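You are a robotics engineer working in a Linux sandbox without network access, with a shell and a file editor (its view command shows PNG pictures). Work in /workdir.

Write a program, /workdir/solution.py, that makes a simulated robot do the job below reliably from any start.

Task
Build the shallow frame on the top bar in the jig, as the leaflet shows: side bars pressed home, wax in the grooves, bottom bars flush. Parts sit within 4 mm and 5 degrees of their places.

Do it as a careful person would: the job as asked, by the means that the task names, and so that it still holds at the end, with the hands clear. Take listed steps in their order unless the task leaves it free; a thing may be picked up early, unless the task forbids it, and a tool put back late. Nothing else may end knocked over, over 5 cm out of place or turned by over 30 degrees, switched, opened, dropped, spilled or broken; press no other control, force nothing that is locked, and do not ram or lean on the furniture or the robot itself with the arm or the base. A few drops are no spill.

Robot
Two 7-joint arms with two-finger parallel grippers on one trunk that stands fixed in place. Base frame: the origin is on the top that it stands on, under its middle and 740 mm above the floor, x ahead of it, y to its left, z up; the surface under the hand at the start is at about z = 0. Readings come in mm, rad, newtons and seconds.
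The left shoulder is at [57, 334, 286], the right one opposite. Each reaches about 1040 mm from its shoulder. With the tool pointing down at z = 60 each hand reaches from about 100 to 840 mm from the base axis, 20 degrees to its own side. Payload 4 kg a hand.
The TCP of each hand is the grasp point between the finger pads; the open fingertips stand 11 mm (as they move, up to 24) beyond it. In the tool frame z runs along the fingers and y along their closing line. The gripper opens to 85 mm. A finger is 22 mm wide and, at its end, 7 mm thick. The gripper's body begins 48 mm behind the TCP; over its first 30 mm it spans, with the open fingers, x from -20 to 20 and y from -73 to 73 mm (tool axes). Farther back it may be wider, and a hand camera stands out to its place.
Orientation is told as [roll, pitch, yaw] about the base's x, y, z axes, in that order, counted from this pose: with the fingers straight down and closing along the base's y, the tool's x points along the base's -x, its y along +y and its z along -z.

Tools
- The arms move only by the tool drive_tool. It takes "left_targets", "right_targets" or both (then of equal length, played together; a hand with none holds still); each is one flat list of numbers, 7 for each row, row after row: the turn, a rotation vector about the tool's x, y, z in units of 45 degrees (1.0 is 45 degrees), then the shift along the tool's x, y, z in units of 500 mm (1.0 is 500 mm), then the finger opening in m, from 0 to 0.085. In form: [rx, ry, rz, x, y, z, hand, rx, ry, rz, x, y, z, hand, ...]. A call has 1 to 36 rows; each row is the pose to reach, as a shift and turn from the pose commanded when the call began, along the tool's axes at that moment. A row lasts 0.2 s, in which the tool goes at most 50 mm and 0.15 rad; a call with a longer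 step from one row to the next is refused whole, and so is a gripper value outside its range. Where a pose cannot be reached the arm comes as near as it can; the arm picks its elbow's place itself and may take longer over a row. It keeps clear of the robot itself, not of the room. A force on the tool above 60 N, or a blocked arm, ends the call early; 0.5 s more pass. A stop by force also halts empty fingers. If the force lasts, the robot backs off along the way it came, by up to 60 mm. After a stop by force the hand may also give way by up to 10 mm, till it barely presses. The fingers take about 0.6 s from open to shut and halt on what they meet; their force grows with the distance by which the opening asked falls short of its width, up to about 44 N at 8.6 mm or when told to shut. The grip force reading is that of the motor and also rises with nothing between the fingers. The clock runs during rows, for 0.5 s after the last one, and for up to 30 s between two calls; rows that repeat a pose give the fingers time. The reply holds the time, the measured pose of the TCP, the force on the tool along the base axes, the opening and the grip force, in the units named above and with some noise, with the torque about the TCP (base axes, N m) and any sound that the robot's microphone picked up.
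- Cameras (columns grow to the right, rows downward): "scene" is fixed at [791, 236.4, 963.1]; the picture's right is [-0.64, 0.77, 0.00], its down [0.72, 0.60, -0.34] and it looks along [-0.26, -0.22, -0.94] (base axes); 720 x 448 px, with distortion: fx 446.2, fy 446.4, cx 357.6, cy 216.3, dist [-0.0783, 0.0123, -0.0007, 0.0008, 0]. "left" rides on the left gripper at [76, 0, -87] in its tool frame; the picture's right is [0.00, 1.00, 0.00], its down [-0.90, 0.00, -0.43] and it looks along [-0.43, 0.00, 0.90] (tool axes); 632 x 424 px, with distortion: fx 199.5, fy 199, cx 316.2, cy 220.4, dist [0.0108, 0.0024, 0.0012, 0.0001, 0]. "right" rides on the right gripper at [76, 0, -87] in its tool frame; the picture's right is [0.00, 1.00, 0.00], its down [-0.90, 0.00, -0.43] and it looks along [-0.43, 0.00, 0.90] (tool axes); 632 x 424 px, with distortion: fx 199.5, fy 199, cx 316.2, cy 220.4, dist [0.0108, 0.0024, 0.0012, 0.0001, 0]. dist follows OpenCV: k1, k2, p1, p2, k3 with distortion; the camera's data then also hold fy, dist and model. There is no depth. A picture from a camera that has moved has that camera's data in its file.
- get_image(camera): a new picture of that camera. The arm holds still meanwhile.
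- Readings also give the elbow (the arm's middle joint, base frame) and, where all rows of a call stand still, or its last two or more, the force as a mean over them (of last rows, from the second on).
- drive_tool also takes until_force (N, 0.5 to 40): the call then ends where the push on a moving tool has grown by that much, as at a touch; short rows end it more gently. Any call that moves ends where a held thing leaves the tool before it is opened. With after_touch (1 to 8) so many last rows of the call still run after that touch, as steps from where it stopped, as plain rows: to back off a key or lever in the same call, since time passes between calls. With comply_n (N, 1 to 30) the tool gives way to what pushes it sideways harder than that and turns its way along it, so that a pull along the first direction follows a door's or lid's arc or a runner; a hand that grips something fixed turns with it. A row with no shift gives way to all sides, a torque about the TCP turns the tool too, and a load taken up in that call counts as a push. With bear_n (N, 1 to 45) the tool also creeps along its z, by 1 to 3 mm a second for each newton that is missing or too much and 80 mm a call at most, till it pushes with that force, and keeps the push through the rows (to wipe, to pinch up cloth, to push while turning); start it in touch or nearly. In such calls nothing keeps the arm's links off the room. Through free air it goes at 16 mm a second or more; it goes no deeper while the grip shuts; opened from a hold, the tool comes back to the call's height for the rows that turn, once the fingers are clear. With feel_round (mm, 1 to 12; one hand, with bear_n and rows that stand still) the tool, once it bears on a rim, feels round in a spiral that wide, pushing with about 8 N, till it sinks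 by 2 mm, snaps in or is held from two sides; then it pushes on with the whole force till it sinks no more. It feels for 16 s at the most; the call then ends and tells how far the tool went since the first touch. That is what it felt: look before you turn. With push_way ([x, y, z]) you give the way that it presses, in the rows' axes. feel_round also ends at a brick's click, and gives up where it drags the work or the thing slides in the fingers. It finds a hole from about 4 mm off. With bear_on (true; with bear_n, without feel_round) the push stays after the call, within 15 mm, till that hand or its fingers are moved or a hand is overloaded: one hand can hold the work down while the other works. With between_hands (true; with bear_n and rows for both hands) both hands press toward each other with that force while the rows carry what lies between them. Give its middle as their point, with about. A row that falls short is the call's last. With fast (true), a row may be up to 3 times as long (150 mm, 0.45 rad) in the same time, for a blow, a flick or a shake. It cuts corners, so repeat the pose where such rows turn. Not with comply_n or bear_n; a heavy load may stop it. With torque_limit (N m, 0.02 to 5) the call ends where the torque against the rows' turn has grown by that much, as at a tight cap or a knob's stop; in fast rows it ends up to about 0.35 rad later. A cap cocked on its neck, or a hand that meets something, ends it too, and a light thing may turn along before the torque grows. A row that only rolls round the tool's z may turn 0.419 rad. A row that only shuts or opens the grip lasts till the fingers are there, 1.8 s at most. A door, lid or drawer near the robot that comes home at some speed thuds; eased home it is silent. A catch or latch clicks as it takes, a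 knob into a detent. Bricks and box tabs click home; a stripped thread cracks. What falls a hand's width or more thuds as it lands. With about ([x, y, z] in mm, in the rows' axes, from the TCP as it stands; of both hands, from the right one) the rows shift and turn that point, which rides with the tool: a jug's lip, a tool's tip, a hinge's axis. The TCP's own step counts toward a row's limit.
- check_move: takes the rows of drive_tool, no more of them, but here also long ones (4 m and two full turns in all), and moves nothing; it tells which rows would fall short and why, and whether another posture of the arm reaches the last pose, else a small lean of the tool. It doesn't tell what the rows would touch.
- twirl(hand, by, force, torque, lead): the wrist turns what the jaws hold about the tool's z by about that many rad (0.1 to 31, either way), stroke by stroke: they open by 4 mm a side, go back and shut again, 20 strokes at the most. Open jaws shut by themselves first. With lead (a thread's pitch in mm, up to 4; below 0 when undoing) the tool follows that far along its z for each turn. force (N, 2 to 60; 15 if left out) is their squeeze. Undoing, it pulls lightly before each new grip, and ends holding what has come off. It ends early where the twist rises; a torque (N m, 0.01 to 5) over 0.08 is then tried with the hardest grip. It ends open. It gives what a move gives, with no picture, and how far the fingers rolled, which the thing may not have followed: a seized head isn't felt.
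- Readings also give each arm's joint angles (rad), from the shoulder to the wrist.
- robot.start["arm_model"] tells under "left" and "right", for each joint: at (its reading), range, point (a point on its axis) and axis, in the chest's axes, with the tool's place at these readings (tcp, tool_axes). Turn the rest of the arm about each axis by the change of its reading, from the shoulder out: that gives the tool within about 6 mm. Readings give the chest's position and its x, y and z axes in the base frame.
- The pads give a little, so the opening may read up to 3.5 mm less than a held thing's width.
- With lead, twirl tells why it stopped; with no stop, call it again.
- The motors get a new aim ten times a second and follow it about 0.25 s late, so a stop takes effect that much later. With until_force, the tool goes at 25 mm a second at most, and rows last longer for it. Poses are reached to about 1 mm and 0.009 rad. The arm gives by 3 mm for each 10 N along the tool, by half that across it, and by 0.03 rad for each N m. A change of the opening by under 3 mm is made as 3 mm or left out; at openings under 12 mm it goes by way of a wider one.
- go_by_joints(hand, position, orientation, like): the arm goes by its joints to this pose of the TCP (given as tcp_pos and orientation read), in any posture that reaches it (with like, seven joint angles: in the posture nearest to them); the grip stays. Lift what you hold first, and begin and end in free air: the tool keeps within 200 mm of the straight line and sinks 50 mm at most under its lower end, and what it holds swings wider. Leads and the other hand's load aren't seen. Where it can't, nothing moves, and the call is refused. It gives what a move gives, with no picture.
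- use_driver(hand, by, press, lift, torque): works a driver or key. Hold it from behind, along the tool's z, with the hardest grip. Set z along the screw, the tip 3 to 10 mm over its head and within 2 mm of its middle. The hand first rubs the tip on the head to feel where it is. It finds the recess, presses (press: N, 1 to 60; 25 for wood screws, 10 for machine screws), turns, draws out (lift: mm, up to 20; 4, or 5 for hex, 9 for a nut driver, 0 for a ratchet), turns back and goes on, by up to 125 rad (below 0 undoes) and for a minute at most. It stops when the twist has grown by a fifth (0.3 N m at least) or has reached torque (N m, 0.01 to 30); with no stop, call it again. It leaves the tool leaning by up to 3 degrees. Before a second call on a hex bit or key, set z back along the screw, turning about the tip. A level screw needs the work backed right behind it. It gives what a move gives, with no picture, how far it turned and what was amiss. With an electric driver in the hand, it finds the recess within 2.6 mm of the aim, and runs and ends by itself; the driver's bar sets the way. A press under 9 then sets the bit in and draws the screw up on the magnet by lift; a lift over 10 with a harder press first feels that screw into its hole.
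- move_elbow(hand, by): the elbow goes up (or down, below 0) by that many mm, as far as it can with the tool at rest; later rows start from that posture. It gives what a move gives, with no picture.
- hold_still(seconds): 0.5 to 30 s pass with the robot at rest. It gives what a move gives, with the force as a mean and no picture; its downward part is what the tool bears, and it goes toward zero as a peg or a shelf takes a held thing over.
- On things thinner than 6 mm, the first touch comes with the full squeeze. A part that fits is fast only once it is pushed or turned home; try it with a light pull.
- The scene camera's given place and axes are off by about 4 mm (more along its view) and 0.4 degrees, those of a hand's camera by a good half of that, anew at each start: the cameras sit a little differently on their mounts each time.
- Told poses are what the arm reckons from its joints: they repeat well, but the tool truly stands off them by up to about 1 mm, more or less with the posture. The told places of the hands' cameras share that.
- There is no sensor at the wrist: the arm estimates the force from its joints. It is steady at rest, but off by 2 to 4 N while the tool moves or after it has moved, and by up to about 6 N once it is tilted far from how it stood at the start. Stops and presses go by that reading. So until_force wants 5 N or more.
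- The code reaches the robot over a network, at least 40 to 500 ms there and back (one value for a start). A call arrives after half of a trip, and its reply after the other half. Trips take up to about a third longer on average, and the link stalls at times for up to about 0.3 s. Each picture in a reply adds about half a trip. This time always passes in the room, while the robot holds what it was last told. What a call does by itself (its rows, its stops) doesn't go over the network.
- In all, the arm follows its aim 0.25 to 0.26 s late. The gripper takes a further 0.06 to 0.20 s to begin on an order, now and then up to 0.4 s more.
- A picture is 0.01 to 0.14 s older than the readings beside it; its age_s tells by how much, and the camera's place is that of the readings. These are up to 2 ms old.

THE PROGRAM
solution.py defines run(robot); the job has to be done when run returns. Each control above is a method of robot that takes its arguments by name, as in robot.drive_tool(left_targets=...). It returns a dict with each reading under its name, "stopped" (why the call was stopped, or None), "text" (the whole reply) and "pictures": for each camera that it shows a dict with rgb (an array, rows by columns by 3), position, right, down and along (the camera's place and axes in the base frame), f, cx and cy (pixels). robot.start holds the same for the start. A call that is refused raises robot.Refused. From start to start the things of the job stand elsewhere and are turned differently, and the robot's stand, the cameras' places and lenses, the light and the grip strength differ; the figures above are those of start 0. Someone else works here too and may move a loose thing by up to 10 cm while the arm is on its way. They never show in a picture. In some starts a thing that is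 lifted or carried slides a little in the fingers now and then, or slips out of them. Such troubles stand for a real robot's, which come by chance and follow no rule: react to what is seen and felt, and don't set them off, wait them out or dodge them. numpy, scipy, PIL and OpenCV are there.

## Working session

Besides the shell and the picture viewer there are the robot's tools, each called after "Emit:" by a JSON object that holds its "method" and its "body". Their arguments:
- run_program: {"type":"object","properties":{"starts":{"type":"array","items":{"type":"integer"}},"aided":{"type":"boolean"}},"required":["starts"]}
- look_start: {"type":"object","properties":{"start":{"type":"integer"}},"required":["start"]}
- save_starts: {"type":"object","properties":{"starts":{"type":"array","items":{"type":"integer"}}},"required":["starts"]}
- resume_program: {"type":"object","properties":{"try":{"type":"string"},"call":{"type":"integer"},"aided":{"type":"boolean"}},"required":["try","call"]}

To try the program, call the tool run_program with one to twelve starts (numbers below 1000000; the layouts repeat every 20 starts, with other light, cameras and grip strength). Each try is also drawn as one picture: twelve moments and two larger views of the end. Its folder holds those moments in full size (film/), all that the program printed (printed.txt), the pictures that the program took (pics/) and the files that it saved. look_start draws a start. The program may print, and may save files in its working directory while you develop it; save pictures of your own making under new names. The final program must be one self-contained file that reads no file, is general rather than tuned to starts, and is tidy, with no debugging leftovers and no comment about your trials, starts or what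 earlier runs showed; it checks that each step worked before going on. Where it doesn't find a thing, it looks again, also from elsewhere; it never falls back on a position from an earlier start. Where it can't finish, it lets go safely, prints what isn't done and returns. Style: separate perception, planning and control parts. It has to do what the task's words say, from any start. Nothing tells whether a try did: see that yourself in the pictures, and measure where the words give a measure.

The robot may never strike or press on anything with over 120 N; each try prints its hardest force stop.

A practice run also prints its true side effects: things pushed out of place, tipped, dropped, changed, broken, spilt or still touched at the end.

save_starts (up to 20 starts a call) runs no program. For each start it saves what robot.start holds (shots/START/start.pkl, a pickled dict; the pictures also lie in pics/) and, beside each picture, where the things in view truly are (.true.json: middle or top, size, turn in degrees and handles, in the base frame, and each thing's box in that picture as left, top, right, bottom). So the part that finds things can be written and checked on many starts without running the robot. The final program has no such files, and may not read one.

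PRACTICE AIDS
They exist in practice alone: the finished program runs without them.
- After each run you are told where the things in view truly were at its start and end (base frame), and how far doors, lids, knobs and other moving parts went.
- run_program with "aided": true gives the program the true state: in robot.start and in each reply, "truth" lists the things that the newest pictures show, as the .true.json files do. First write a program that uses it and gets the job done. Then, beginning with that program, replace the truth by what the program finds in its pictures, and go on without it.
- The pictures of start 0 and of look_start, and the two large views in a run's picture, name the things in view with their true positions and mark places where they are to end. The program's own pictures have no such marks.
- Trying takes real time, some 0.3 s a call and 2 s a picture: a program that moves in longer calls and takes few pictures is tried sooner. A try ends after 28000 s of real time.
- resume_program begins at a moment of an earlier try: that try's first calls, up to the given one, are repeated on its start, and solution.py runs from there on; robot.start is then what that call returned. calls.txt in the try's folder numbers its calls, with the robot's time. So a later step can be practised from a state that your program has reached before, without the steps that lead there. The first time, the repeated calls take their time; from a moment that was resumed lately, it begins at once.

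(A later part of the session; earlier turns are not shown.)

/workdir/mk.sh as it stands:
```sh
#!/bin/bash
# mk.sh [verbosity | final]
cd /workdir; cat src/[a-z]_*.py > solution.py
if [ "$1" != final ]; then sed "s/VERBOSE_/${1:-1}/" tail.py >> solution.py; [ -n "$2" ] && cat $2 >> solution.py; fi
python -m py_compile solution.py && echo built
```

```bash
cd /workdir && cat src/e_plan.py src/f_control.py
```

```text
# ======================================================================
# Planning: tool poses for looking, gripping and carrying
# ======================================================================
# The left arm builds; the right one only lends its camera, from the side.

DOWN = np.diag([-1.0, 1.0, -1.0])


def hand(point, yaw=0, tilt=0, lean=0):
    """A tool pose with the fingers down, tilted away from the camera's side and leant toward -y."""
    return Pose(point, turn(Z, yaw) @ turn(Y, -tilt) @ turn(X, -lean) @ DOWN)


# With the wrist flipped like this, every pose of the job lies within the joints' ranges.
WORK_POSTURE = (-0.15, 0.45, -1.33, 1.5, -2.44, -1.46, -1.19)
STRAIGHT_WRIST = hand((600, 170, 480), tilt=60)
SAFE_HEIGHT = 370.0
OVERVIEWS = (hand((400, 100, 380), tilt=15), hand((330, 40, 400), tilt=10), hand((520, 170, 400), tilt=15))

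# Places to look from, in the kit's frame.
OBSERVER = hand((-45, -247, 345), lean=-12)
SURVEY = (hand((170, -30, 230), tilt=30), hand((-60, 0, 230)), hand((-200, -10, 230), yaw=-90, tilt=25))
ABOVE_FRAME = hand((-40, 0, 310))
BAR_SEARCH = (hand((-30, 170, 330)), hand((-30, 50, 330)), hand((60, 110, 380), tilt=10), hand((-130, 110, 380)))


class Grip:
    """How a part is taken: the tool's pose on it, the opening before, and the part's width there."""

    def __init__(self, pose, opening, width):
        self.pose, self.opening, self.width = pose, opening, width


# Each side bar goes to the other end, so that a quarter turn of the hand lines it up with its neck.
SIDE_GRIPS = {NEAR: Grip(hand((0, 0, 110), tilt=25), 50, SIDE_WIDTH),
              FAR: Grip(hand((0, 0, 118), yaw=-90, tilt=35), 30, SIDE_THICKNESS)}
WAX_GRIP = Grip(hand((0, 0, WAX_HEIGHT - 22)), 20, WAX_THICKNESS)
BAR_GRIP = Grip(hand((0, 0, BAR_WIDTH / 2 + FINGERTIP - 6.5)), 18, BAR_WIDTH)

# Places of a held part, in the kit's frame, where both cameras see it against a dark ground.
SIDE_HOVERS = {end: NECKS[end].moved((0, 24, 38)) for end in NECKS}
WAX_HOVER = Pose((-20, 24, FRAME_TOP + 22))
WAX_ROUTE = (RACK.moved(197 * Z), WAX_HOVER.moved(29 * Z))
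WAX_RELEASE = 86.0
BAR_HOVER = Pose((-20, 60, FRAME_TOP + 26))

KNUCKLE_REACH, KNUCKLE_HEIGHT, KNUCKLE_GAP = 66.0, 84.0, 7.0
CLEAR_OF_FRAME = KNUCKLE_REACH + KNUCKLE_GAP


def side_bar_route(source):
    """Places of a side bar from over its holder to the other end, clear of the wax and the first bar."""
    start, hover = HOLDERS[source], SIDE_HOVERS[-source]
    if source == NEAR:
        return [start.moved(78 * Z), Pose((start.p[0], hover.p[1], 86), start.R), hover.moved(34 * Z)]
    return [start.moved(78 * Z), start.moved((-20, 0, 187)), Pose((60, 0, 195), start.R),
            hover.moved((40, 0, 132)), hover.moved(40 * Z)]


def rake_poses(bar):
    """Leaning tool poses that straddle a bottom bar beside the frame and draw it out (kit's frame)."""
    along = np.copysign(50, bar.p[0]) - bar.p[0]
    top = bar((along, 0, BAR_WIDTH / 2))
    leans = np.arange(0, 31)
    room = top[1] + KNUCKLE_HEIGHT * np.sin(np.radians(leans)) - KNUCKLE_REACH * np.cos(np.radians(leans))
    lean = np.interp(KNUCKLE_GAP + 2, room, leans)
    straddle = hand(top - BAR_WIDTH / 2 * Z, yaw=turn_vector(bar.R)[2], lean=lean).ahead(4 - FINGERTIP)
    drawn = hand((straddle.p[0], straddle.p[1] + CLEAR_OF_FRAME + 11 - top[1], straddle.p[2]), lean=lean)
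    return straddle, drawn


def fingertips_at(point, end):
    """Tool pose whose lowest fingertip corners are at a point near one end of the frame."""
    pose = hand((0, 0, 0), tilt=20 if end == FAR else 0)
    return pose.moved(point - pose((11 if end == FAR else 0, 0, FINGERTIP)))


# ======================================================================
# Control: arms and cameras
# ======================================================================

ROW_SHIFT, ROW_TURN, MAX_ROWS = 45.0, 7.5, 36


class Failure(Exception):
    """A step did not work and could not be put right."""


class Slipped(Failure):
    """The held part has left the fingers."""


class Arm:
    """One arm: its last readings, the pose it was last told, and the moves made of rows."""

    def __init__(self, robot, side):
        self.robot, self.side = robot, side
        self._read(robot.start)
        self.aim, self.gap = self.pose, min(self.opening, 85.0)

    def _read(self, reply):
        angles = reply[self.side + "_orientation"]
        self.pose = Pose(reply[self.side + "_tcp_pos"], Rotation.from_euler("xyz", angles).as_matrix() @ DOWN)
        self.force = np.array(reply[self.side + "_contact_force"], float)
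        self.moment = np.array(reply[self.side + "_moment"], float)
        self.opening = reply[self.side + "_grip_width"]
        self.snapped = "snap" in reply.get("text", "")

    def _drive(self, poses, **options):
        """Plays poses as rows; gives the reason if the call was cut short."""
        rows = []
        for pose in poses:
            step = self.aim.inv @ pose
            rows += [*(turn_vector(step.R) / 45), *(step.p / 500), self.gap / 1000]
        reply = self.robot.drive_tool(**{self.side + "_targets": [float(value) for value in rows]}, **options)
        self._read(reply)
        stopped = reply["stopped"] or ("out of reach" in reply["text"] and "the pose is out of reach") or None
        if not stopped:
            self.aim = poses[-1]
        elif "row's line" in stopped:
            way = poses[-1].p - self.aim.p
            self.aim = between(self.aim, poses[-1], np.clip((self.pose.p - self.aim.p) @ way / (way @ way), 0, 1))
        else:
            self.aim = self.pose
        if stopped and "left the tool" in stopped:
            raise Slipped("a part slipped from the fingers")
        return stopped

    def _rows(self, waypoints, step):
        poses, start = [], self.aim
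        for goal in waypoints:
            way = start.inv @ goal
            count = int(max(np.linalg.norm(way.p) / step, np.linalg.norm(turn_vector(way.R)) / ROW_TURN)) + 1
            poses += [between(start, goal, (i + 1) / count) for i in range(count)]
            start = goal
        return poses

    def go(self, *waypoints, step=ROW_SHIFT):
        """Moves through free air. A part that leaves the fingers ends the move."""
        poses = self._rows(waypoints, step)
        for first in range(0, len(poses), MAX_ROWS):
            stopped = self._drive(poses[first:first + MAX_ROWS])
            if stopped:
                raise Failure("the %s arm was stopped: %s" % (self.side, stopped))

    def feel(self, goal, force=6, step=4):
        """Moves slowly toward a pose; tells whether it met something on the way."""
        return bool(self._drive(self._rows([goal], step)[:MAX_ROWS], until_force=force))

    def press(self, limit):
        """Pushes down in small steps, without straying sideways, till something snaps or the limit is reached."""
        start, rest, drift, aim = self.pose.p, self.force, np.zeros(3), self.aim
        for _ in range(22):
            aim = aim.moved(drift - 3 * Z)
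            stopped = self._drive([aim, aim])
            push, way = self.force - rest, self.pose.p - start
            if self.snapped or stopped or push[2] > limit or abs(way).max() > 4:
                break
            stray = (way - 0.2 * push) * (1, 1, 0)
            aim, drift = aim.moved(-0.7 * stray), drift - 0.3 * stray
        snapped = self.snapped
        self._drive(self._rows([Pose(self.pose.p, self.aim.R)], ROW_SHIFT))
        return snapped or self.snapped

    def set_gap(self, gap):
        self.gap = gap
        self._drive([self.aim] * 2)

    def rise(self, height):
        """Goes straight up to this height, or as near to it as the arm reaches."""
        if self.aim.p[2] < height:
            self._drive(self._rows([Pose((*self.aim.p[:2], height), self.aim.R)], ROW_SHIFT))

    def take_posture(self, pose, joints):
        """Goes to a pose in the posture nearest to these joint angles; tells whether there was a way."""
        angles = Rotation.from_matrix(pose.R @ DOWN).as_euler("xyz")
        try:
            self._read(self.robot.go_by_joints(hand=self.side, position=pose.p.tolist(),
                                               orientation=angles.tolist(), like=list(joints)))
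        except self.robot.Refused:
            return False
        self.aim = pose
        return True

    def raise_elbow(self, by):
        self._read(self.robot.move_elbow(hand=self.side, by=by))


class Cameras:
    """Takes views, and keeps for each hand's camera how it really sits on its mount."""

    SLACK = {"left": (0.5,) * 3 + (0.03,) * 3, "right": (0.1,) * 3 + (0.01,) * 3}

    def __init__(self, robot, arms):
        self.robot, self.arms = robot, arms
        self.mounts = {name: Estimate(Pose(), (2, 2, 2, 0.3, 0.3, 0.3)) for name in self.SLACK}

    def fix_mounts(self):
        self.mounts = {name: Estimate(mount.pose) for name, mount in self.mounts.items()}

    def look(self, name="left"):
        picture = self.robot.get_image(camera=name)["pictures"][name]
        grippers = [Estimate(arm.pose, shape=gripper_shape(arm.opening)) for arm in self.arms]
        return View(picture, self.mounts[name], grippers, self.SLACK[name])

    def look_both(self):
        return [self.look("left"), self.look("right")]
```

```bash
cd /workdir && cat src/g_job.py; cat tail.py; cat ed.py; cat res.py
```

```text
# ======================================================================
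# The job
# ======================================================================

NECK_NUDGES = (0, 0, 0.7, -0.7, 1.4, -1.4)
GROOVE_NUDGES = ((0, 0), (0, 0), (0.6, 0), (-0.6, 0), (0, 1), (0, -1), (1.2, 0), (-1.2, 0))
BAR_ENDS = np.array([(-NECK_X, 0, 0), (NECK_X, 0, 0)])
WAX_CORNERS = np.array([(-WAX_LENGTH / 2, 0, 0), (WAX_LENGTH / 2, 0, 0)])


class Job:
    """The steps of the leaflet, each with its check."""

    def __init__(self, robot):
        self.arm, self.observer = Arm(robot, "left"), Arm(robot, "right")
        self.cameras = Cameras(robot, (self.arm, self.observer))
        self.scene = self.held = self.in_hand = self.taken_from = None

    # ---- Getting ready

    def prepare(self):
        """Brings both arms into their postures and measures where everything stands."""
        self.observer.raise_elbow(80)
        self.observer.gap = 0
        self.observer.rise(SAFE_HEIGHT)
        self.arm.rise(SAFE_HEIGHT)
        self.flip_wrist()
        for overview in OVERVIEWS:
            self.arm.rise(SAFE_HEIGHT)
            self.arm.go(overview)
            views = [self.cameras.look()]
            self.scene = Scene.find(views[0])
            if self.scene and self.survey(views):
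                return
        raise Failure("the jig with its parts was not found")

    def flip_wrist(self):
        for pose in (OVERVIEWS[0], STRAIGHT_WRIST, *OVERVIEWS):
            if self.arm.take_posture(pose, WORK_POSTURE):
                return
            self.arm.go(STRAIGHT_WRIST)
        raise Failure("the arm found no way into its working posture")

    def survey(self, views):
        self.observer.go(self.scene.kit @ OBSERVER)
        views.append(self.cameras.look("right"))
        for station in SURVEY:
            self.arm.go(self.scene.kit @ station)
            views.append(self.cameras.look())
        if not self.scene.survey(views):
            return False
        self.cameras.fix_mounts()
        self.scene.find_bottom_bars(views[:1])
        return True

    # ---- Handling a part

    def take(self, part, place, grip):
        """Grips a part that stands at this place; tells whether it is between the fingers."""
        grasp = place @ grip.pose
        self.arm.go(grasp.ahead(-38))
        if not self.arm.feel(grasp, step=5) or np.linalg.norm(self.arm.pose.p - grasp.p) < 2:
            self.arm.set_gap(0)
            if max(grip.width - 4, 0.5) < self.arm.opening < grip.width + 3:
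                self.held, self.taken_from = part, place
                self.in_hand = grip.pose.inv
                return True
            self.arm.set_gap(grip.opening)
        self.arm.go(grasp.ahead(-70))
        return False

    def take_standing(self, part, upright, grip):
        """Takes a part from its holder, after a last look at it."""
        self.arm.gap = grip.opening
        for _ in range(3):
            approach = (Pose(part.pose.p, upright) @ grip.pose).ahead(-70)
            self.arm.go(approach.moved(40 * Z), approach)
            guesses = [part.pose.moved(shift) for shift in (0 * X, 4 * X, -4 * X, 4 * Y, -4 * Y)]
            if self.scene.locate(self.cameras.look_both(), part, guesses, (1, 1, 0.2, 1, 0.5, 0.5)):
                height = grip.pose.p[2] * Z
                if self.take(part, Pose(part.pose(height) - height, upright), grip):
                    return
        raise Failure("the %s could not be taken" % part.name)

    def tool_for(self, place):
        """The tool pose that brings the held part to a place."""
        return place @ self.in_hand.inv

    def tool_at(self, point):
        """The tool pose that shifts the held part's origin to a point and leaves its turn alone."""
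        return Pose(point - self.arm.pose.R @ self.in_hand.p, self.arm.aim.R)

    def carry(self, *places, step=ROW_SHIFT):
        self.arm.go(*map(self.tool_for, places), step=step)
        if self.arm.opening < 0.3:
            raise Slipped("a part slipped from the fingers")

    def measure_held(self, hover):
        """Shows the held part to both cameras and finds out how it sits in the fingers."""
        for aside in (0, 12, 24):
            self.carry(self.scene.kit @ hover.moved((0, aside, aside / 2)))
            views = self.cameras.look_both()
            self.held.pose = self.arm.pose @ self.in_hand
            if self.scene.locate_frame(views) and self.scene.locate_held(views, self.held, self.arm.pose):
                self.in_hand = self.arm.pose.inv @ self.held.pose
                return
        raise Failure("the %s was not seen in the fingers" % self.held.name)

    def line_up(self, place):
        """Carries the held part to a place. The wrist turns in coarse steps, so it may try again."""
        self.carry(place)
        for _ in range(3):
            if abs(turn_vector(self.arm.pose.R @ self.arm.aim.R.T)[2]) < 0.13:
                return
            self.carry(place @ Pose(Z, turn(unit(X + Z), 1.6)), place)

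    def held_height(self):
        """The height of the held part's origin over the table, if it has not moved in the fingers."""
        return self.scene.frame.inv(self.arm.pose(self.in_hand.p))[2]

    def let_go(self, opening, clearance):
        """Opens the fingers and draws them straight back."""
        self.held.pose, self.held = self.arm.pose @ self.in_hand, None
        self.arm.set_gap(opening)
        self.arm.go(self.arm.aim.ahead(-clearance))

    def put_back(self):
        """Sets a part that cannot be fitted down where it came from."""
        above = self.scene.kit.p[2] + FRAME_TOP + 25
        here = self.arm.aim @ self.in_hand
        self.carry(Pose((*here.p[:2], above), here.R), Pose((*self.taken_from.p[:2], above), self.taken_from.R),
                   self.taken_from.moved(45 * Z))
        self.arm.feel(self.tool_for(self.taken_from))
        self.let_go(self.arm.opening + 12, 60)

    # ---- Side bars

    def fit_side_bar(self, source):
        part, grip, end = self.scene.side_bars[source], SIDE_GRIPS[source], -source
        self.take_standing(part, self.scene.kit.R @ HOLDERS[source].R, grip)
        self.carry(self.taken_from.moved(35 * Z), step=15)
        self.carry(*(self.scene.kit @ place for place in side_bar_route(source)))
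        if not any(self.enter_neck(end, nudge) for nudge in NECK_NUDGES):
            raise Failure("the side bar does not go onto its neck")
        snapped = self.arm.snapped or self.arm.press(23)
        self.let_go(grip.opening, 60)
        seated = self.side_bar_seated(part, end)
        for _ in range(2):
            if snapped and seated:
                break
            snapped = self.press_prongs(end) or snapped
            seated = self.side_bar_seated(part, end)
        if not seated:
            raise Failure("the side bar is not home")
        self.scene.join(part, NECKS[end])
        self.arm.rise(260)

    def enter_neck(self, end, nudge):
        """Lowers the fork just outside the top bar's shoulder, leans it on that, and feels for the neck."""
        self.measure_held(SIDE_HOVERS[end])
        neck = self.scene.frame @ NECKS[end] @ Pose(nudge * X)
        self.carry(neck @ Pose((1.5 * end, 0, 30)))
        if not self.arm.feel(self.tool_at(neck((1.5 * end, 0, 13.5)))):
            for aside in (0, 1, -1, 2, -2):
                over = self.tool_at(neck((-0.5 * end, aside, 13.5)))
                self.arm.go(Pose((*self.arm.aim.p[:2], over.p[2]), over.R), over)
                self.arm.feel(self.tool_at(neck((-0.3 * end, aside, -3))))
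                if self.arm.snapped or self.held_height() < JIG_TOP + 4.5:
                    return True
                if not LUG_TOP - 2.5 < self.held_height() < LUG_TOP + 2.5:
                    break
        self.arm.go(self.arm.aim.moved((JIG_TOP + 40 - self.held_height()) * Z), step=15)
        return False

    def side_bar_seated(self, part, end):
        views = self.cameras.look_both()
        home = self.scene.frame @ NECKS[end]
        guesses = [home @ Pose(rise * Z) for rise in (0, 4, 8)]
        if not self.scene.locate(views, part, guesses, (0.5, 0.4, 1.5, 1.5, 1, 0.3)):
            raise Failure("the side bar does not stand on its neck")
        foot, top = self.scene.error(part, NECKS[end], [(0, 0, 0), (0, 0, SIDE_LENGTH)])
        return foot[2] < 2.5 and abs(top[0]) < 3

    def press_prongs(self, end):
        """Presses a side bar home with the fingertips, harder than a grip on it can."""
        over = self.scene.frame @ fingertips_at((NECK_X * end, 0, FRAME_TOP + 9), end)
        self.arm.rise(260)
        self.arm.gap = 17
        self.arm.go(over.moved(60 * Z), over)
        snapped = self.arm.feel(over.moved(-14 * Z), step=3) and (self.arm.snapped or self.arm.press(50))
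        self.arm.gap = 50
        self.arm.go(over.moved(10 * Z), (self.scene.frame @ NECKS[end] @ SIDE_GRIPS[-end].pose).ahead(-100))
        return snapped

    # ---- Wax

    def fit_wax(self):
        wax = self.scene.wax
        self.take_standing(wax, self.scene.kit.R, WAX_GRIP)
        self.carry(self.taken_from.moved(35 * Z), step=15)
        self.carry(*(self.scene.kit @ place for place in WAX_ROUTE))
        if not any(self.enter_grooves(nudge) for nudge in GROOVE_NUDGES):
            raise Failure("the wax does not go into the grooves")
        for height in (115, WAX_RELEASE):
            if self.arm.feel(self.tool_for(self.scene.frame @ Pose(height * Z)), force=5, step=4):
                self.arm.go(self.arm.aim.moved(4 * Z))
                break
        for _ in range(5):
            self.let_go(12, 70)
            if self.wax_home():
                self.scene.join(wax, WAX_PLACE)
                return
            self.ease_wax()
        raise Failure("the wax is not home")

    def enter_grooves(self, nudge):
        """Lowers the sheet's corners into the mouths of the grooves and sees whether both went in."""
        self.measure_held(WAX_HOVER)
        mouth = self.scene.frame @ Pose((*nudge, FRAME_TOP))
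        self.line_up(mouth @ Pose(16 * Z))
        touched = self.arm.feel(self.tool_at(mouth(-13 * Z)), force=5)
        views, wax = self.cameras.look_both(), self.held
        wax.pose = self.arm.pose @ self.in_hand
        if not touched and self.scene.locate_frame(views) and self.scene.locate_held(views, wax, self.arm.pose):
            corners = self.scene.error(wax, Pose(FRAME_TOP * Z), WAX_CORNERS)
            if corners[:, 2].max() < -10.5 and abs(corners[:, 1]).max() < 2.5:
                self.in_hand = self.arm.pose.inv @ wax.pose
                return True
        self.arm.go(self.arm.aim.moved(40 * Z), step=15)
        return False

    def ease_wax(self):
        """Takes hold of a sheet that hangs askew in the grooves, and sets it level so that it can slide on."""
        wax = self.scene.wax
        height = (self.scene.frame.inv @ wax.pose)(WAX_CORNERS)[:, 2].max()
        self.arm.gap = WAX_GRIP.opening
        if not self.take(wax, wax.pose, WAX_GRIP):
            raise Failure("the wax could not be taken again")
        self.carry(self.scene.frame @ Pose((height + 3) * Z), step=3)

    def wax_home(self):
        self.arm.go(self.scene.kit @ ABOVE_FRAME)
        views, wax = self.cameras.look_both(), self.scene.wax
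        heights = np.r_[WAX_HOME, np.arange(WAX_HOME + 6, FRAME_TOP, 6)]
        guesses = [self.scene.frame @ Pose(height * Z) for height in heights]
        if not (self.scene.locate_frame(views) and self.scene.locate(views, wax, guesses, (0.7, 0.3, 3, 0.1, 0.7, 0.05))):
            raise Failure("the wax is not seen in the frame")
        return abs(self.scene.error(wax, WAX_PLACE, WAX_CORNERS)).max() < 2.5

    # ---- Bottom bars

    def fit_bottom_bar(self, side):
        for _ in range(8):
            bar = self.take_bottom_bar()
            try:
                self.place_bottom_bar(side)
            except Slipped:
                self.held = None
                self.arm.set_gap(BAR_GRIP.opening)
                self.arm.rise(240)
            if self.settle_bottom_bar(bar, side):
                self.scene.join(bar, SLOTS[side])
                return
        raise Failure("the bottom bar could not be placed")

    def search_bottom_bars(self):
        """The bottom bars that lie on the open side of the frame, the outermost first."""
        views = []
        for station in BAR_SEARCH:
            self.arm.go(self.scene.kit @ station)
            views.append(self.cameras.look())
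            if len(views) > 1:
                bars = self.scene.find_bottom_bars(views[-2:])
                bars = [bar for bar in bars if self.scene.kit.inv(bar.pose.p)[1] > 0]
                if bars:
                    return sorted(bars, key=lambda bar: -self.scene.kit.inv(bar.pose.p)[1]), views[-2:]
        raise Failure("no bottom bar was found within reach")

    def take_bottom_bar(self):
        for _ in range(6):
            self.arm.gap = BAR_GRIP.opening
            bars, views = self.search_bottom_bars()
            bar = bars[0]
            if self.scene.kit.inv(bar.pose.p)[1] < CLEAR_OF_FRAME:
                self.rake_out(bar)
                continue
            self.arm.go((bar.pose @ BAR_GRIP.pose).moved(150 * Z), (bar.pose @ BAR_GRIP.pose).moved(70 * Z))
            close = [self.cameras.look()]
            supports = self.scene.scenery(without=bar)
            if (self.scene.locate_lying(close + views, bar, supports)
                    and self.scene.locate(close, bar, [bar.pose], (0, 1, 0, 0, 0, 0.2))
                    and self.take(bar, bar.pose, BAR_GRIP)):
                return bar
            self.arm.rise(240)
        raise Failure("the bottom bar could not be taken")

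    def rake_out(self, bar):
        """Draws a bar away from the frame, where upright fingers have no room."""
        straddle, drawn = (self.scene.kit @ pose for pose in rake_poses(self.scene.kit.inv @ bar.pose))
        self.arm.go(straddle.ahead(-200), straddle.ahead(-20))
        if self.arm.feel(straddle):
            self.arm.go(self.arm.aim.ahead(-1))
        self.arm.set_gap(13)
        self.arm.feel(drawn.moved((self.arm.aim.p[2] - drawn.p[2]) * Z), force=10, step=5)
        self.arm.set_gap(BAR_GRIP.opening)
        self.arm.go(self.arm.aim.ahead(-30), self.arm.aim.ahead(-30).moved(180 * Z))

    def place_bottom_bar(self, side):
        lifted = self.taken_from.moved(25 * Z)
        self.carry(lifted, step=15)
        self.carry(Pose((*lifted.p[:2], BAR_HOVER.p[2]), self.scene.kit.R))
        self.measure_held(BAR_HOVER)
        slot = self.scene.frame @ SLOTS[side]
        self.line_up(slot @ Pose(22 * Z))
        below = WAX_HOME + WAX_HEIGHT if side < 0 else FRAME_TOP
        lowest = self.tool_at(slot.p)
        room = self.scene.frame.inv(lowest.ahead(FINGERTIP).p)[2] - below - 1.2
        self.arm.feel(lowest.moved(-min(room, 0) * Z), force=5, step=4)
        self.let_go(14, 30)

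    def settle_bottom_bar(self, bar, side):
        """Checks that a bar lies flush in its slots; an end that stands proud is centred till it drops in."""
        for nudge in (0, 0, 0.6, -0.6, 1.2, -1.2):
            self.arm.go(self.scene.kit @ ABOVE_FRAME)
            views = self.cameras.look_both()
            if not self.scene.locate_frame(views):
                raise Failure("the frame has left its place")
            slot = self.scene.frame @ SLOTS[side]
            guesses = [slot @ Pose((0, aside, (near + far) / 2), turn(Y, np.degrees((near - far) / (2 * NECK_X))))
                       for near in (0, 8) for far in (0, 8) for aside in (0, -2, 2)]
            if not self.scene.locate(views, bar, guesses, (3, 1.5, 1.5, 2, 0.5, 0.5)):
                return False
            ends = self.scene.error(bar, SLOTS[side], BAR_ENDS)
            if abs(ends[:, 1:]).max() < 2.5:
                return True
            self.centre_end(slot, NEAR if ends[0, 2] > ends[1, 2] else FAR, nudge)
        raise Failure("the bottom bar does not lie flush")

    def centre_end(self, slot, end, nudge):
        pinch = slot @ fingertips_at((140 * end, nudge, BAR_WIDTH / 2 + 1.2), end)
        self.arm.gap = 24
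        self.arm.go(pinch.moved(60 * Z), pinch.moved(15 * Z))
        if self.arm.feel(pinch, force=5):
            self.arm.go(self.arm.aim.moved(1.5 * Z))
        self.arm.set_gap(0)
        self.arm.set_gap(14)
        self.arm.go(pinch.moved(60 * Z))

    # ---- The whole

    def steps(self):
        return [("finding the parts", self.prepare),
                ("the far side bar", lambda: self.fit_side_bar(NEAR)),
                ("the near side bar", lambda: self.fit_side_bar(FAR)),
                ("the wax", self.fit_wax),
                ("the first bottom bar", lambda: self.fit_bottom_bar(-1)),
                ("the second bottom bar", lambda: self.fit_bottom_bar(1))]

    def withdraw(self):
        """Lets go of what is still held and takes the hand clear."""
        if self.held and self.arm.opening > 0.3:
            self.put_back()
        self.arm.rise(330)


def run(robot):
    job = Job(robot)
    steps = job.steps()
    try:
        while steps:
            steps[0][1]()
            del steps[0]
        print("The frame is built.")
    except (Failure, robot.Refused) as trouble:
        print("Not done: %s (%s)." % (", ".join(name for name, _ in steps), trouble))
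    try:
        job.withdraw()
    except (Failure, robot.Refused) as trouble:
        print("The hand could not withdraw: %s" % trouble)


# ---------------- dev tail
import pickle as _pk, time as _tm, functools as _ft
np.set_printoptions(precision=1,suppress=True,linewidth=170)
VERB=VERBOSE_
class _Rec:
    def __init__(s,r): s.r=r; s.start=r.start; s.Refused=r.Refused; s.state=r.start; s.truth=r.start.get('truth'); s.n=0; s.calls=0; s.tag=''; s.slip=None; s.log=open('log.txt','w')
    def say(s,*a,v=1):
        t=' '.join(str(x) for x in ('%.0f#%d'%(s.state['time'],s.calls),)+a); s.log.write(t+'\n'); s.log.flush()
        if v<=VERB: print(t)
    def __getattr__(s,name):
        def f(**kw):
            d=getattr(s.r,name)(**kw); s.calls+=1
            if 'truth' in d: s.truth=d['truth']
            if name=='get_image':
                s.n+=1; _pk.dump(dict(pictures=d['pictures'],state={k:v for k,v in s.state.items() if k not in('pictures','arm_model')},truth=s.truth,tag=s.tag),open('%03d_%s_%s.pkl'%(s.n,s.tag,kw['camera']),'wb'))
            else:
                s.state=d
                ex=[l for l in d['text'].split('\n') if not l.startswith(('time:','left_','right_','chest','left joints allow','right joints allow','stops so far')) and 'as much as was asked' not in l]
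                if ex: s.say('>>',' | '.join(ex)[:200],v=2 if ex==['heard: snap'] or name=='move_elbow' else 0)
                if s.slip: s.say('   landed',[(t['centre'],t['yaw'],t['tilt'],t['foot_top_z']) for t in s.truth or [] if s.slip in t['name']],v=0); s.slip=None
                if 'left the tool' in d['text']: s.slip=s.job.held.name.split()[0]
                s.say('   ',name,d['left_tcp_pos'],np.degrees(d['left_orientation']),'f',d['left_contact_force'],'m',d['left_moment'],'w',d['left_grip_width'],'TOUCH' if d['stopped'] else '',s.tr_near(np.array(d['left_tcp_pos'])) if s.job.held else '',v=0 if 'left the tool' in d['text'] else 3)
            return d
        return f
    def tr_near(s,p,name=None):
        name=name or s.job.held.name.split()[0]
        c=[t for t in s.truth or [] if name in t['name']]
        if not c: return ''
        t=min(c,key=lambda t:np.linalg.norm(np.array(t['centre'])-p)); return '%s y%s t%s z%s'%(t['centre'],t['yaw'],t['tilt'],t['foot_top_z'])
def _wrap(cls,name,fmt=None,v=2,tag=False,vbad=None):
    f=getattr(cls,name)
    @_ft.wraps(f)
    def g(*a,**k):
        if tag: old=REC.tag; REC.tag=name
        t=_tm.process_time()
        try: r=f(*a,**k)
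        except Exception as e:
            REC.say(name,'raised',repr(e),v=2); raise
        finally:
            if tag: REC.tag=old
        REC.say(name,'->',r if isinstance(r,(bool,np.bool_)) else '',fmt(r,*a) if fmt else '',v=vbad if vbad is not None and isinstance(r,(bool,np.bool_)) and not r else v); return r
    setattr(cls,name,g)
_bf=best_fit
def best_fit(views,guesses,scenery):
    b=_bf(views,guesses,scenery); REC.sup=b.support; return b
def _pp(p): return '%s %s'%(p.p.round(1),str(turn_vector(p.R).round(2).tolist()))
_CEN={'side bar':70,'wax sheet':62,'bottom bar':0}
def _part(part,sc):
    c=part.pose([0,0,_CEN[part.name]]); return '%s sup %.2f centre %s rel %s | %s'%(part.name,REC.sup,c,_pp(sc.frame.inv@part.pose),REC.tr_near(c,part.name.split()[0]))
_wrap(Scene,'survey',lambda r,s,v:'%s %s'%(_pp(s.kit),np.round(s.supports,2).tolist()),vbad=0)
_wrap(Scene,'locate_frame',lambda r,s,v:_pp(s.kit.inv@s.frame)+' sup %.2f'%s.supports,vbad=0)
_wrap(Scene,'locate',lambda r,s,v,p,*a:_part(p,s),v=3)
_wrap(Scene,'locate_held',lambda r,s,v,p,*a:_part(p,s),vbad=0)
_wrap(Scene,'find_bottom_bars',lambda r,s,v:[_pp(s.kit.inv@b.pose) for b in r])
_wrap(Arm,'press',vbad=0)
for _n in ('prepare','take_standing','measure_held','search_bottom_bars','take_bottom_bar','place_bottom_bar'): _wrap(Job,_n,tag=True,v=3)
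_wrap(Job,'take',lambda r,j,p,*a:'%s w %s'%(p.name,j.arm.opening),vbad=0)
_wrap(Job,'enter_neck',lambda r,j,*a:a,tag=True,vbad=0)
_wrap(Job,'enter_grooves',lambda r,j,*a:a,tag=True,vbad=0)
_wrap(Job,'ease_wax',v=0)
_wrap(Job,'side_bar_seated',lambda r,j,p,e:_part(p,j.scene),tag=True,vbad=0)
_wrap(Job,'wax_home',lambda r,j:_part(j.scene.wax,j.scene),tag=True,vbad=0)
_wrap(Job,'settle_bottom_bar',lambda r,j,p,e:_part(p,j.scene),tag=True,vbad=0)
_wrap(Job,'press_prongs',v=0); _wrap(Job,'centre_end',lambda r,j,s,*a:a,v=0); _wrap(Job,'rake_out',v=2)
_ji=Job.__init__
def _init(s,r): REC.job=s; s.held=None; _ji(s,r)
Job.__init__=_init
_run=run
def run(robot):
    global REC; REC=_Rec(robot); _run(REC)
def sub(f,a,b):
    f='/workdir/'+f; s=open(f).read(); assert s.count(a)==1,(f,s.count(a),a[:80]); open(f,'w').write(s.replace(a,b))
def cut(f,a,z,b):
    """replace from the start of a up to (not including) z"""
    f='/workdir/'+f; s=open(f).read(); assert s.count(a)==1,(f,s.count(a),a); i=s.index(a); j=s.index(z,i+1) if z else len(s); open(f,'w').write(s[:i]+b+s[j:])
import sys,glob,re,pickle,numpy as np
for d in sorted(glob.glob('runs/%s_*'%sys.argv[1]),key=lambda s:int(s.split('start')[1])):
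    L=open(d+'/log.txt').read().split('\n')
    print('==',d,L[-2].split()[0])
    for l in L:
        if re.search(sys.argv[2],l): print('  ',l[:int(sys.argv[3]) if len(sys.argv)>3 else 190])
```

```bash
cd /workdir && ./mk.sh 0 && ls runs | tail -30 && cat dev.py
```

```text
built
023_start5
024_start0
024_start1
024_start10
024_start11
024_start12
024_start2
024_start3
024_start4
024_start6
024_start7
024_start8
024_start9
025_start10
025_start12
025_start2
025_start9
026_start1
026_start10
026_start13
026_start14
026_start15
026_start16
026_start17
026_start18
026_start19
026_start2
026_start3
026_start9
027_start0
import pickle,glob,time,os
_src=''.join(open(f).read() for f in sorted(glob.glob('/workdir/src/[a-z]_*.py')))
exec(compile(_src,'all','exec'))
np.set_printoptions(precision=2,suppress=True,linewidth=170)
R0_=np.diag([-1.,1.,-1.])
def toolpose(s,h): return Pose(s[h+'_tcp_pos'],Rotation.from_euler('xyz',s[h+'_orientation']).as_matrix()@R0_)
def ld(run,name):
    f=sorted(glob.glob('/workdir/runs/%s/*%s.pkl'%(run,name)))[0]; return pickle.load(open(f,'rb'))
def mkview(d,mount,slack=(0,)*6,hands=('left',)):
    p=list(d['pictures'].values())[0]; s=d['state']
    v=View(p,mount,[Estimate(toolpose(s,h),shape=gripper_shape(s[h+'_grip_width'])) for h in hands],slack); v.state=s; v.truth=d.get('truth'); return v
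def overlay(view,things,scenery=(),crop=None,sc=3,radius=1.5,title=''):
    x0,y0,x1,y1=crop or (0,0,*view.size)
    im=cv2.resize(np.ascontiguousarray(view.rgb[y0:y1,x0:x1,::-1]),None,fx=sc,fy=sc,interpolation=cv2.INTER_CUBIC)
    w=list(things)+list(scenery)
    for i in range(len(things)):
        g=EdgeSamples(view,w,i)
        if not len(g.local): continue
        _,px,ac,_=g.locate(); off,st=g.match(radius); ex=g.contrast
        for p,a,o,s,e in zip(px,ac,off,st,ex):
            q=((p-[x0,y0]+0.5)*sc-0.5); ok=s>max(0.15*e,5); t=a[::-1]*[1,-1]*sc*0.8
            col=(0,0,255) if not ok else (0,255,0) if abs(o)<0.35 else (0,255,255) if abs(o)<0.7 else (255,0,255)
            cv2.line(im,tuple(int(v) for v in np.round((q-t)*16)),tuple(int(v) for v in np.round((q+t)*16)),col,1,cv2.LINE_AA,4)
    cv2.putText(im,title,(4,16),0,0.5,(255,255,0)); return im
def maskim(view):
    u,v=np.meshgrid(np.arange(0,view.size[0],2.),np.arange(0,view.size[1],2.)); c=view.render(np.stack([u,v],-1),[])[0]
    m=cv2.resize(np.isnan(c[...,0]).astype(np.uint8),tuple(int(x) for x in view.size)); im=np.clip(view.rgb[:,:,::-1]*1.6,0,255).astype(np.uint8).copy()
    cv2.drawContours(im,cv2.findContours(m,cv2.RETR_LIST,cv2.CHAIN_APPROX_NONE)[0],-1,(0,255,0),1); return im
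def tile(ims,cols):
    H=max(i.shape[0] for i in ims);W=max(i.shape[1] for i in ims)
    ims=[cv2.copyMakeBorder(i,0,H-i.shape[0],0,W-i.shape[1],0) for i in ims]
    while len(ims)%cols: ims.append(np.zeros_like(ims[0]))
    return np.vstack([np.hstack(ims[i:i+cols]) for i in range(0,len(ims),cols)])
def show(e): return np.r_[e.pose.p,turn_vector(e.pose.R)]
def tr(truth,n): return [t for t in truth if n in t['name']]
def barpose(t):
    return Pose(t['centre'],turn(Z,(t['yaw']+90)%180-90))
RUNS=['018_start%d'%i for i in (1,2,3,4,5,6,7,8,9,12)]
def survey(run):
    mount=Estimate(Pose(),(2,2,2,.3,.3,.3))
    vs=[mkview(ld(run,n),mount,(.3,.3,.3,.02,.02,.02)) for n in ('over','vfar','vmid','vnear','pre1')]
    K=Pose(tr(vs[0].truth,'top bar')[0]['centre'])@Pose((0,0,-23))
    top=Estimate(K,(5,5,0,0,0,1),TOP_BAR); jig=Estimate(K,shape=JIG)
    sides=[Estimate(K@HOLDERS[e],(2,2,0,1,1,1),SIDE_BAR) for e in (-1,1)]
    wax=Estimate(K@RACK,(3,1,0,1.5,0,.3),WAX_SHEET)
    bars=[Estimate(barpose(t),shape=BOTTOM_BAR) for t in tr(vs[0].truth,'bottom')]
    fit(vs,[top,wax]+sides,[jig]+bars)
    import types
    return types.SimpleNamespace(mount=Estimate(mount.pose),vs=vs,K=K,top=top,jig=jig,sides=sides,wax=wax,bars=bars,run=run)
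def rectify(view,pose,org,a,b,ra,rb,sc):
    u=np.arange(ra[0],ra[1],1/sc)+.5/sc; v=np.arange(rb[1],rb[0],-1/sc)-.5/sc
    P=np.array(org,float)+u[None,:,None]*a+v[:,None,None]*b
    return cv2.remap(view.rgb[:,:,::-1].astype(np.float32),view.project(pose(P)).astype(np.float32),None,cv2.INTER_CUBIC)
def gridded(im,ra,rb,sc,step=5,gain=None):
    im=np.clip(im*(gain or 240/np.percentile(im,99.5)),0,255).astype(np.uint8).copy(); o=im.copy()
    for u in np.arange(np.ceil(ra[0]/step)*step,ra[1],step):
        x=int(round((u-ra[0])*sc)); cv2.line(o,(x,0),(x,9999),(255,255,0),1); cv2.putText(im,'%d'%u,(x+2,12),0,.35,(0,0,255)); cv2.putText(o,'%d'%u,(x+2,12),0,.35,(0,0,255))
    for v in np.arange(np.ceil(rb[0]/step)*step,rb[1],step):
        y=int(round((rb[1]-v)*sc)); cv2.line(o,(0,y),(9999,y),(255,255,0),1); cv2.putText(im,'%d'%v,(0,y-2),0,.35,(0,0,255)); cv2.putText(o,'%d'%v,(0,y-2),0,.35,(0,0,255))
    return cv2.addWeighted(im,.7,o,.3,0)
class Replay:
    """rebuilds scene + mounts of a logged run"""
    def __init__(s,run):
        s.run=run; s.f=sorted(glob.glob('/workdir/runs/%s/[0-9]*.pkl'%run)); s.cam=Cameras(None,())
        vs=[s.view(i) for i in range(5)]; s.scene=Scene.find(vs[0]); s.scene.survey(vs); s.cam.fix_mounts(); s.scene.find_bottom_bars(vs[:1]); s.sv=vs
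    def view(s,i):
        d=pickle.load(open(s.f[i],'rb')); n=list(d['pictures'])[0]; st=d['state']
        v=View(d['pictures'][n],s.cam.mounts[n],[Estimate(toolpose(st,h),shape=gripper_shape(st[h+'_grip_width'])) for h in ('left','right')],Cameras.SLACK[n])
        v.state=st; v.truth=d['truth']; v.tool=toolpose(st,'left'); v.tag=d['tag']; return v
    def idx(s,tag): return [i for i,f in enumerate(s.f) if tag in f and 'left' in f]
def around(view,pts,m=25):
    px=view.project(np.array(pts,float)); lo=np.maximum(px.min(0)-m,0).astype(int); hi=np.minimum(px.max(0)+m,view.size).astype(int); return (*lo,*hi)
```

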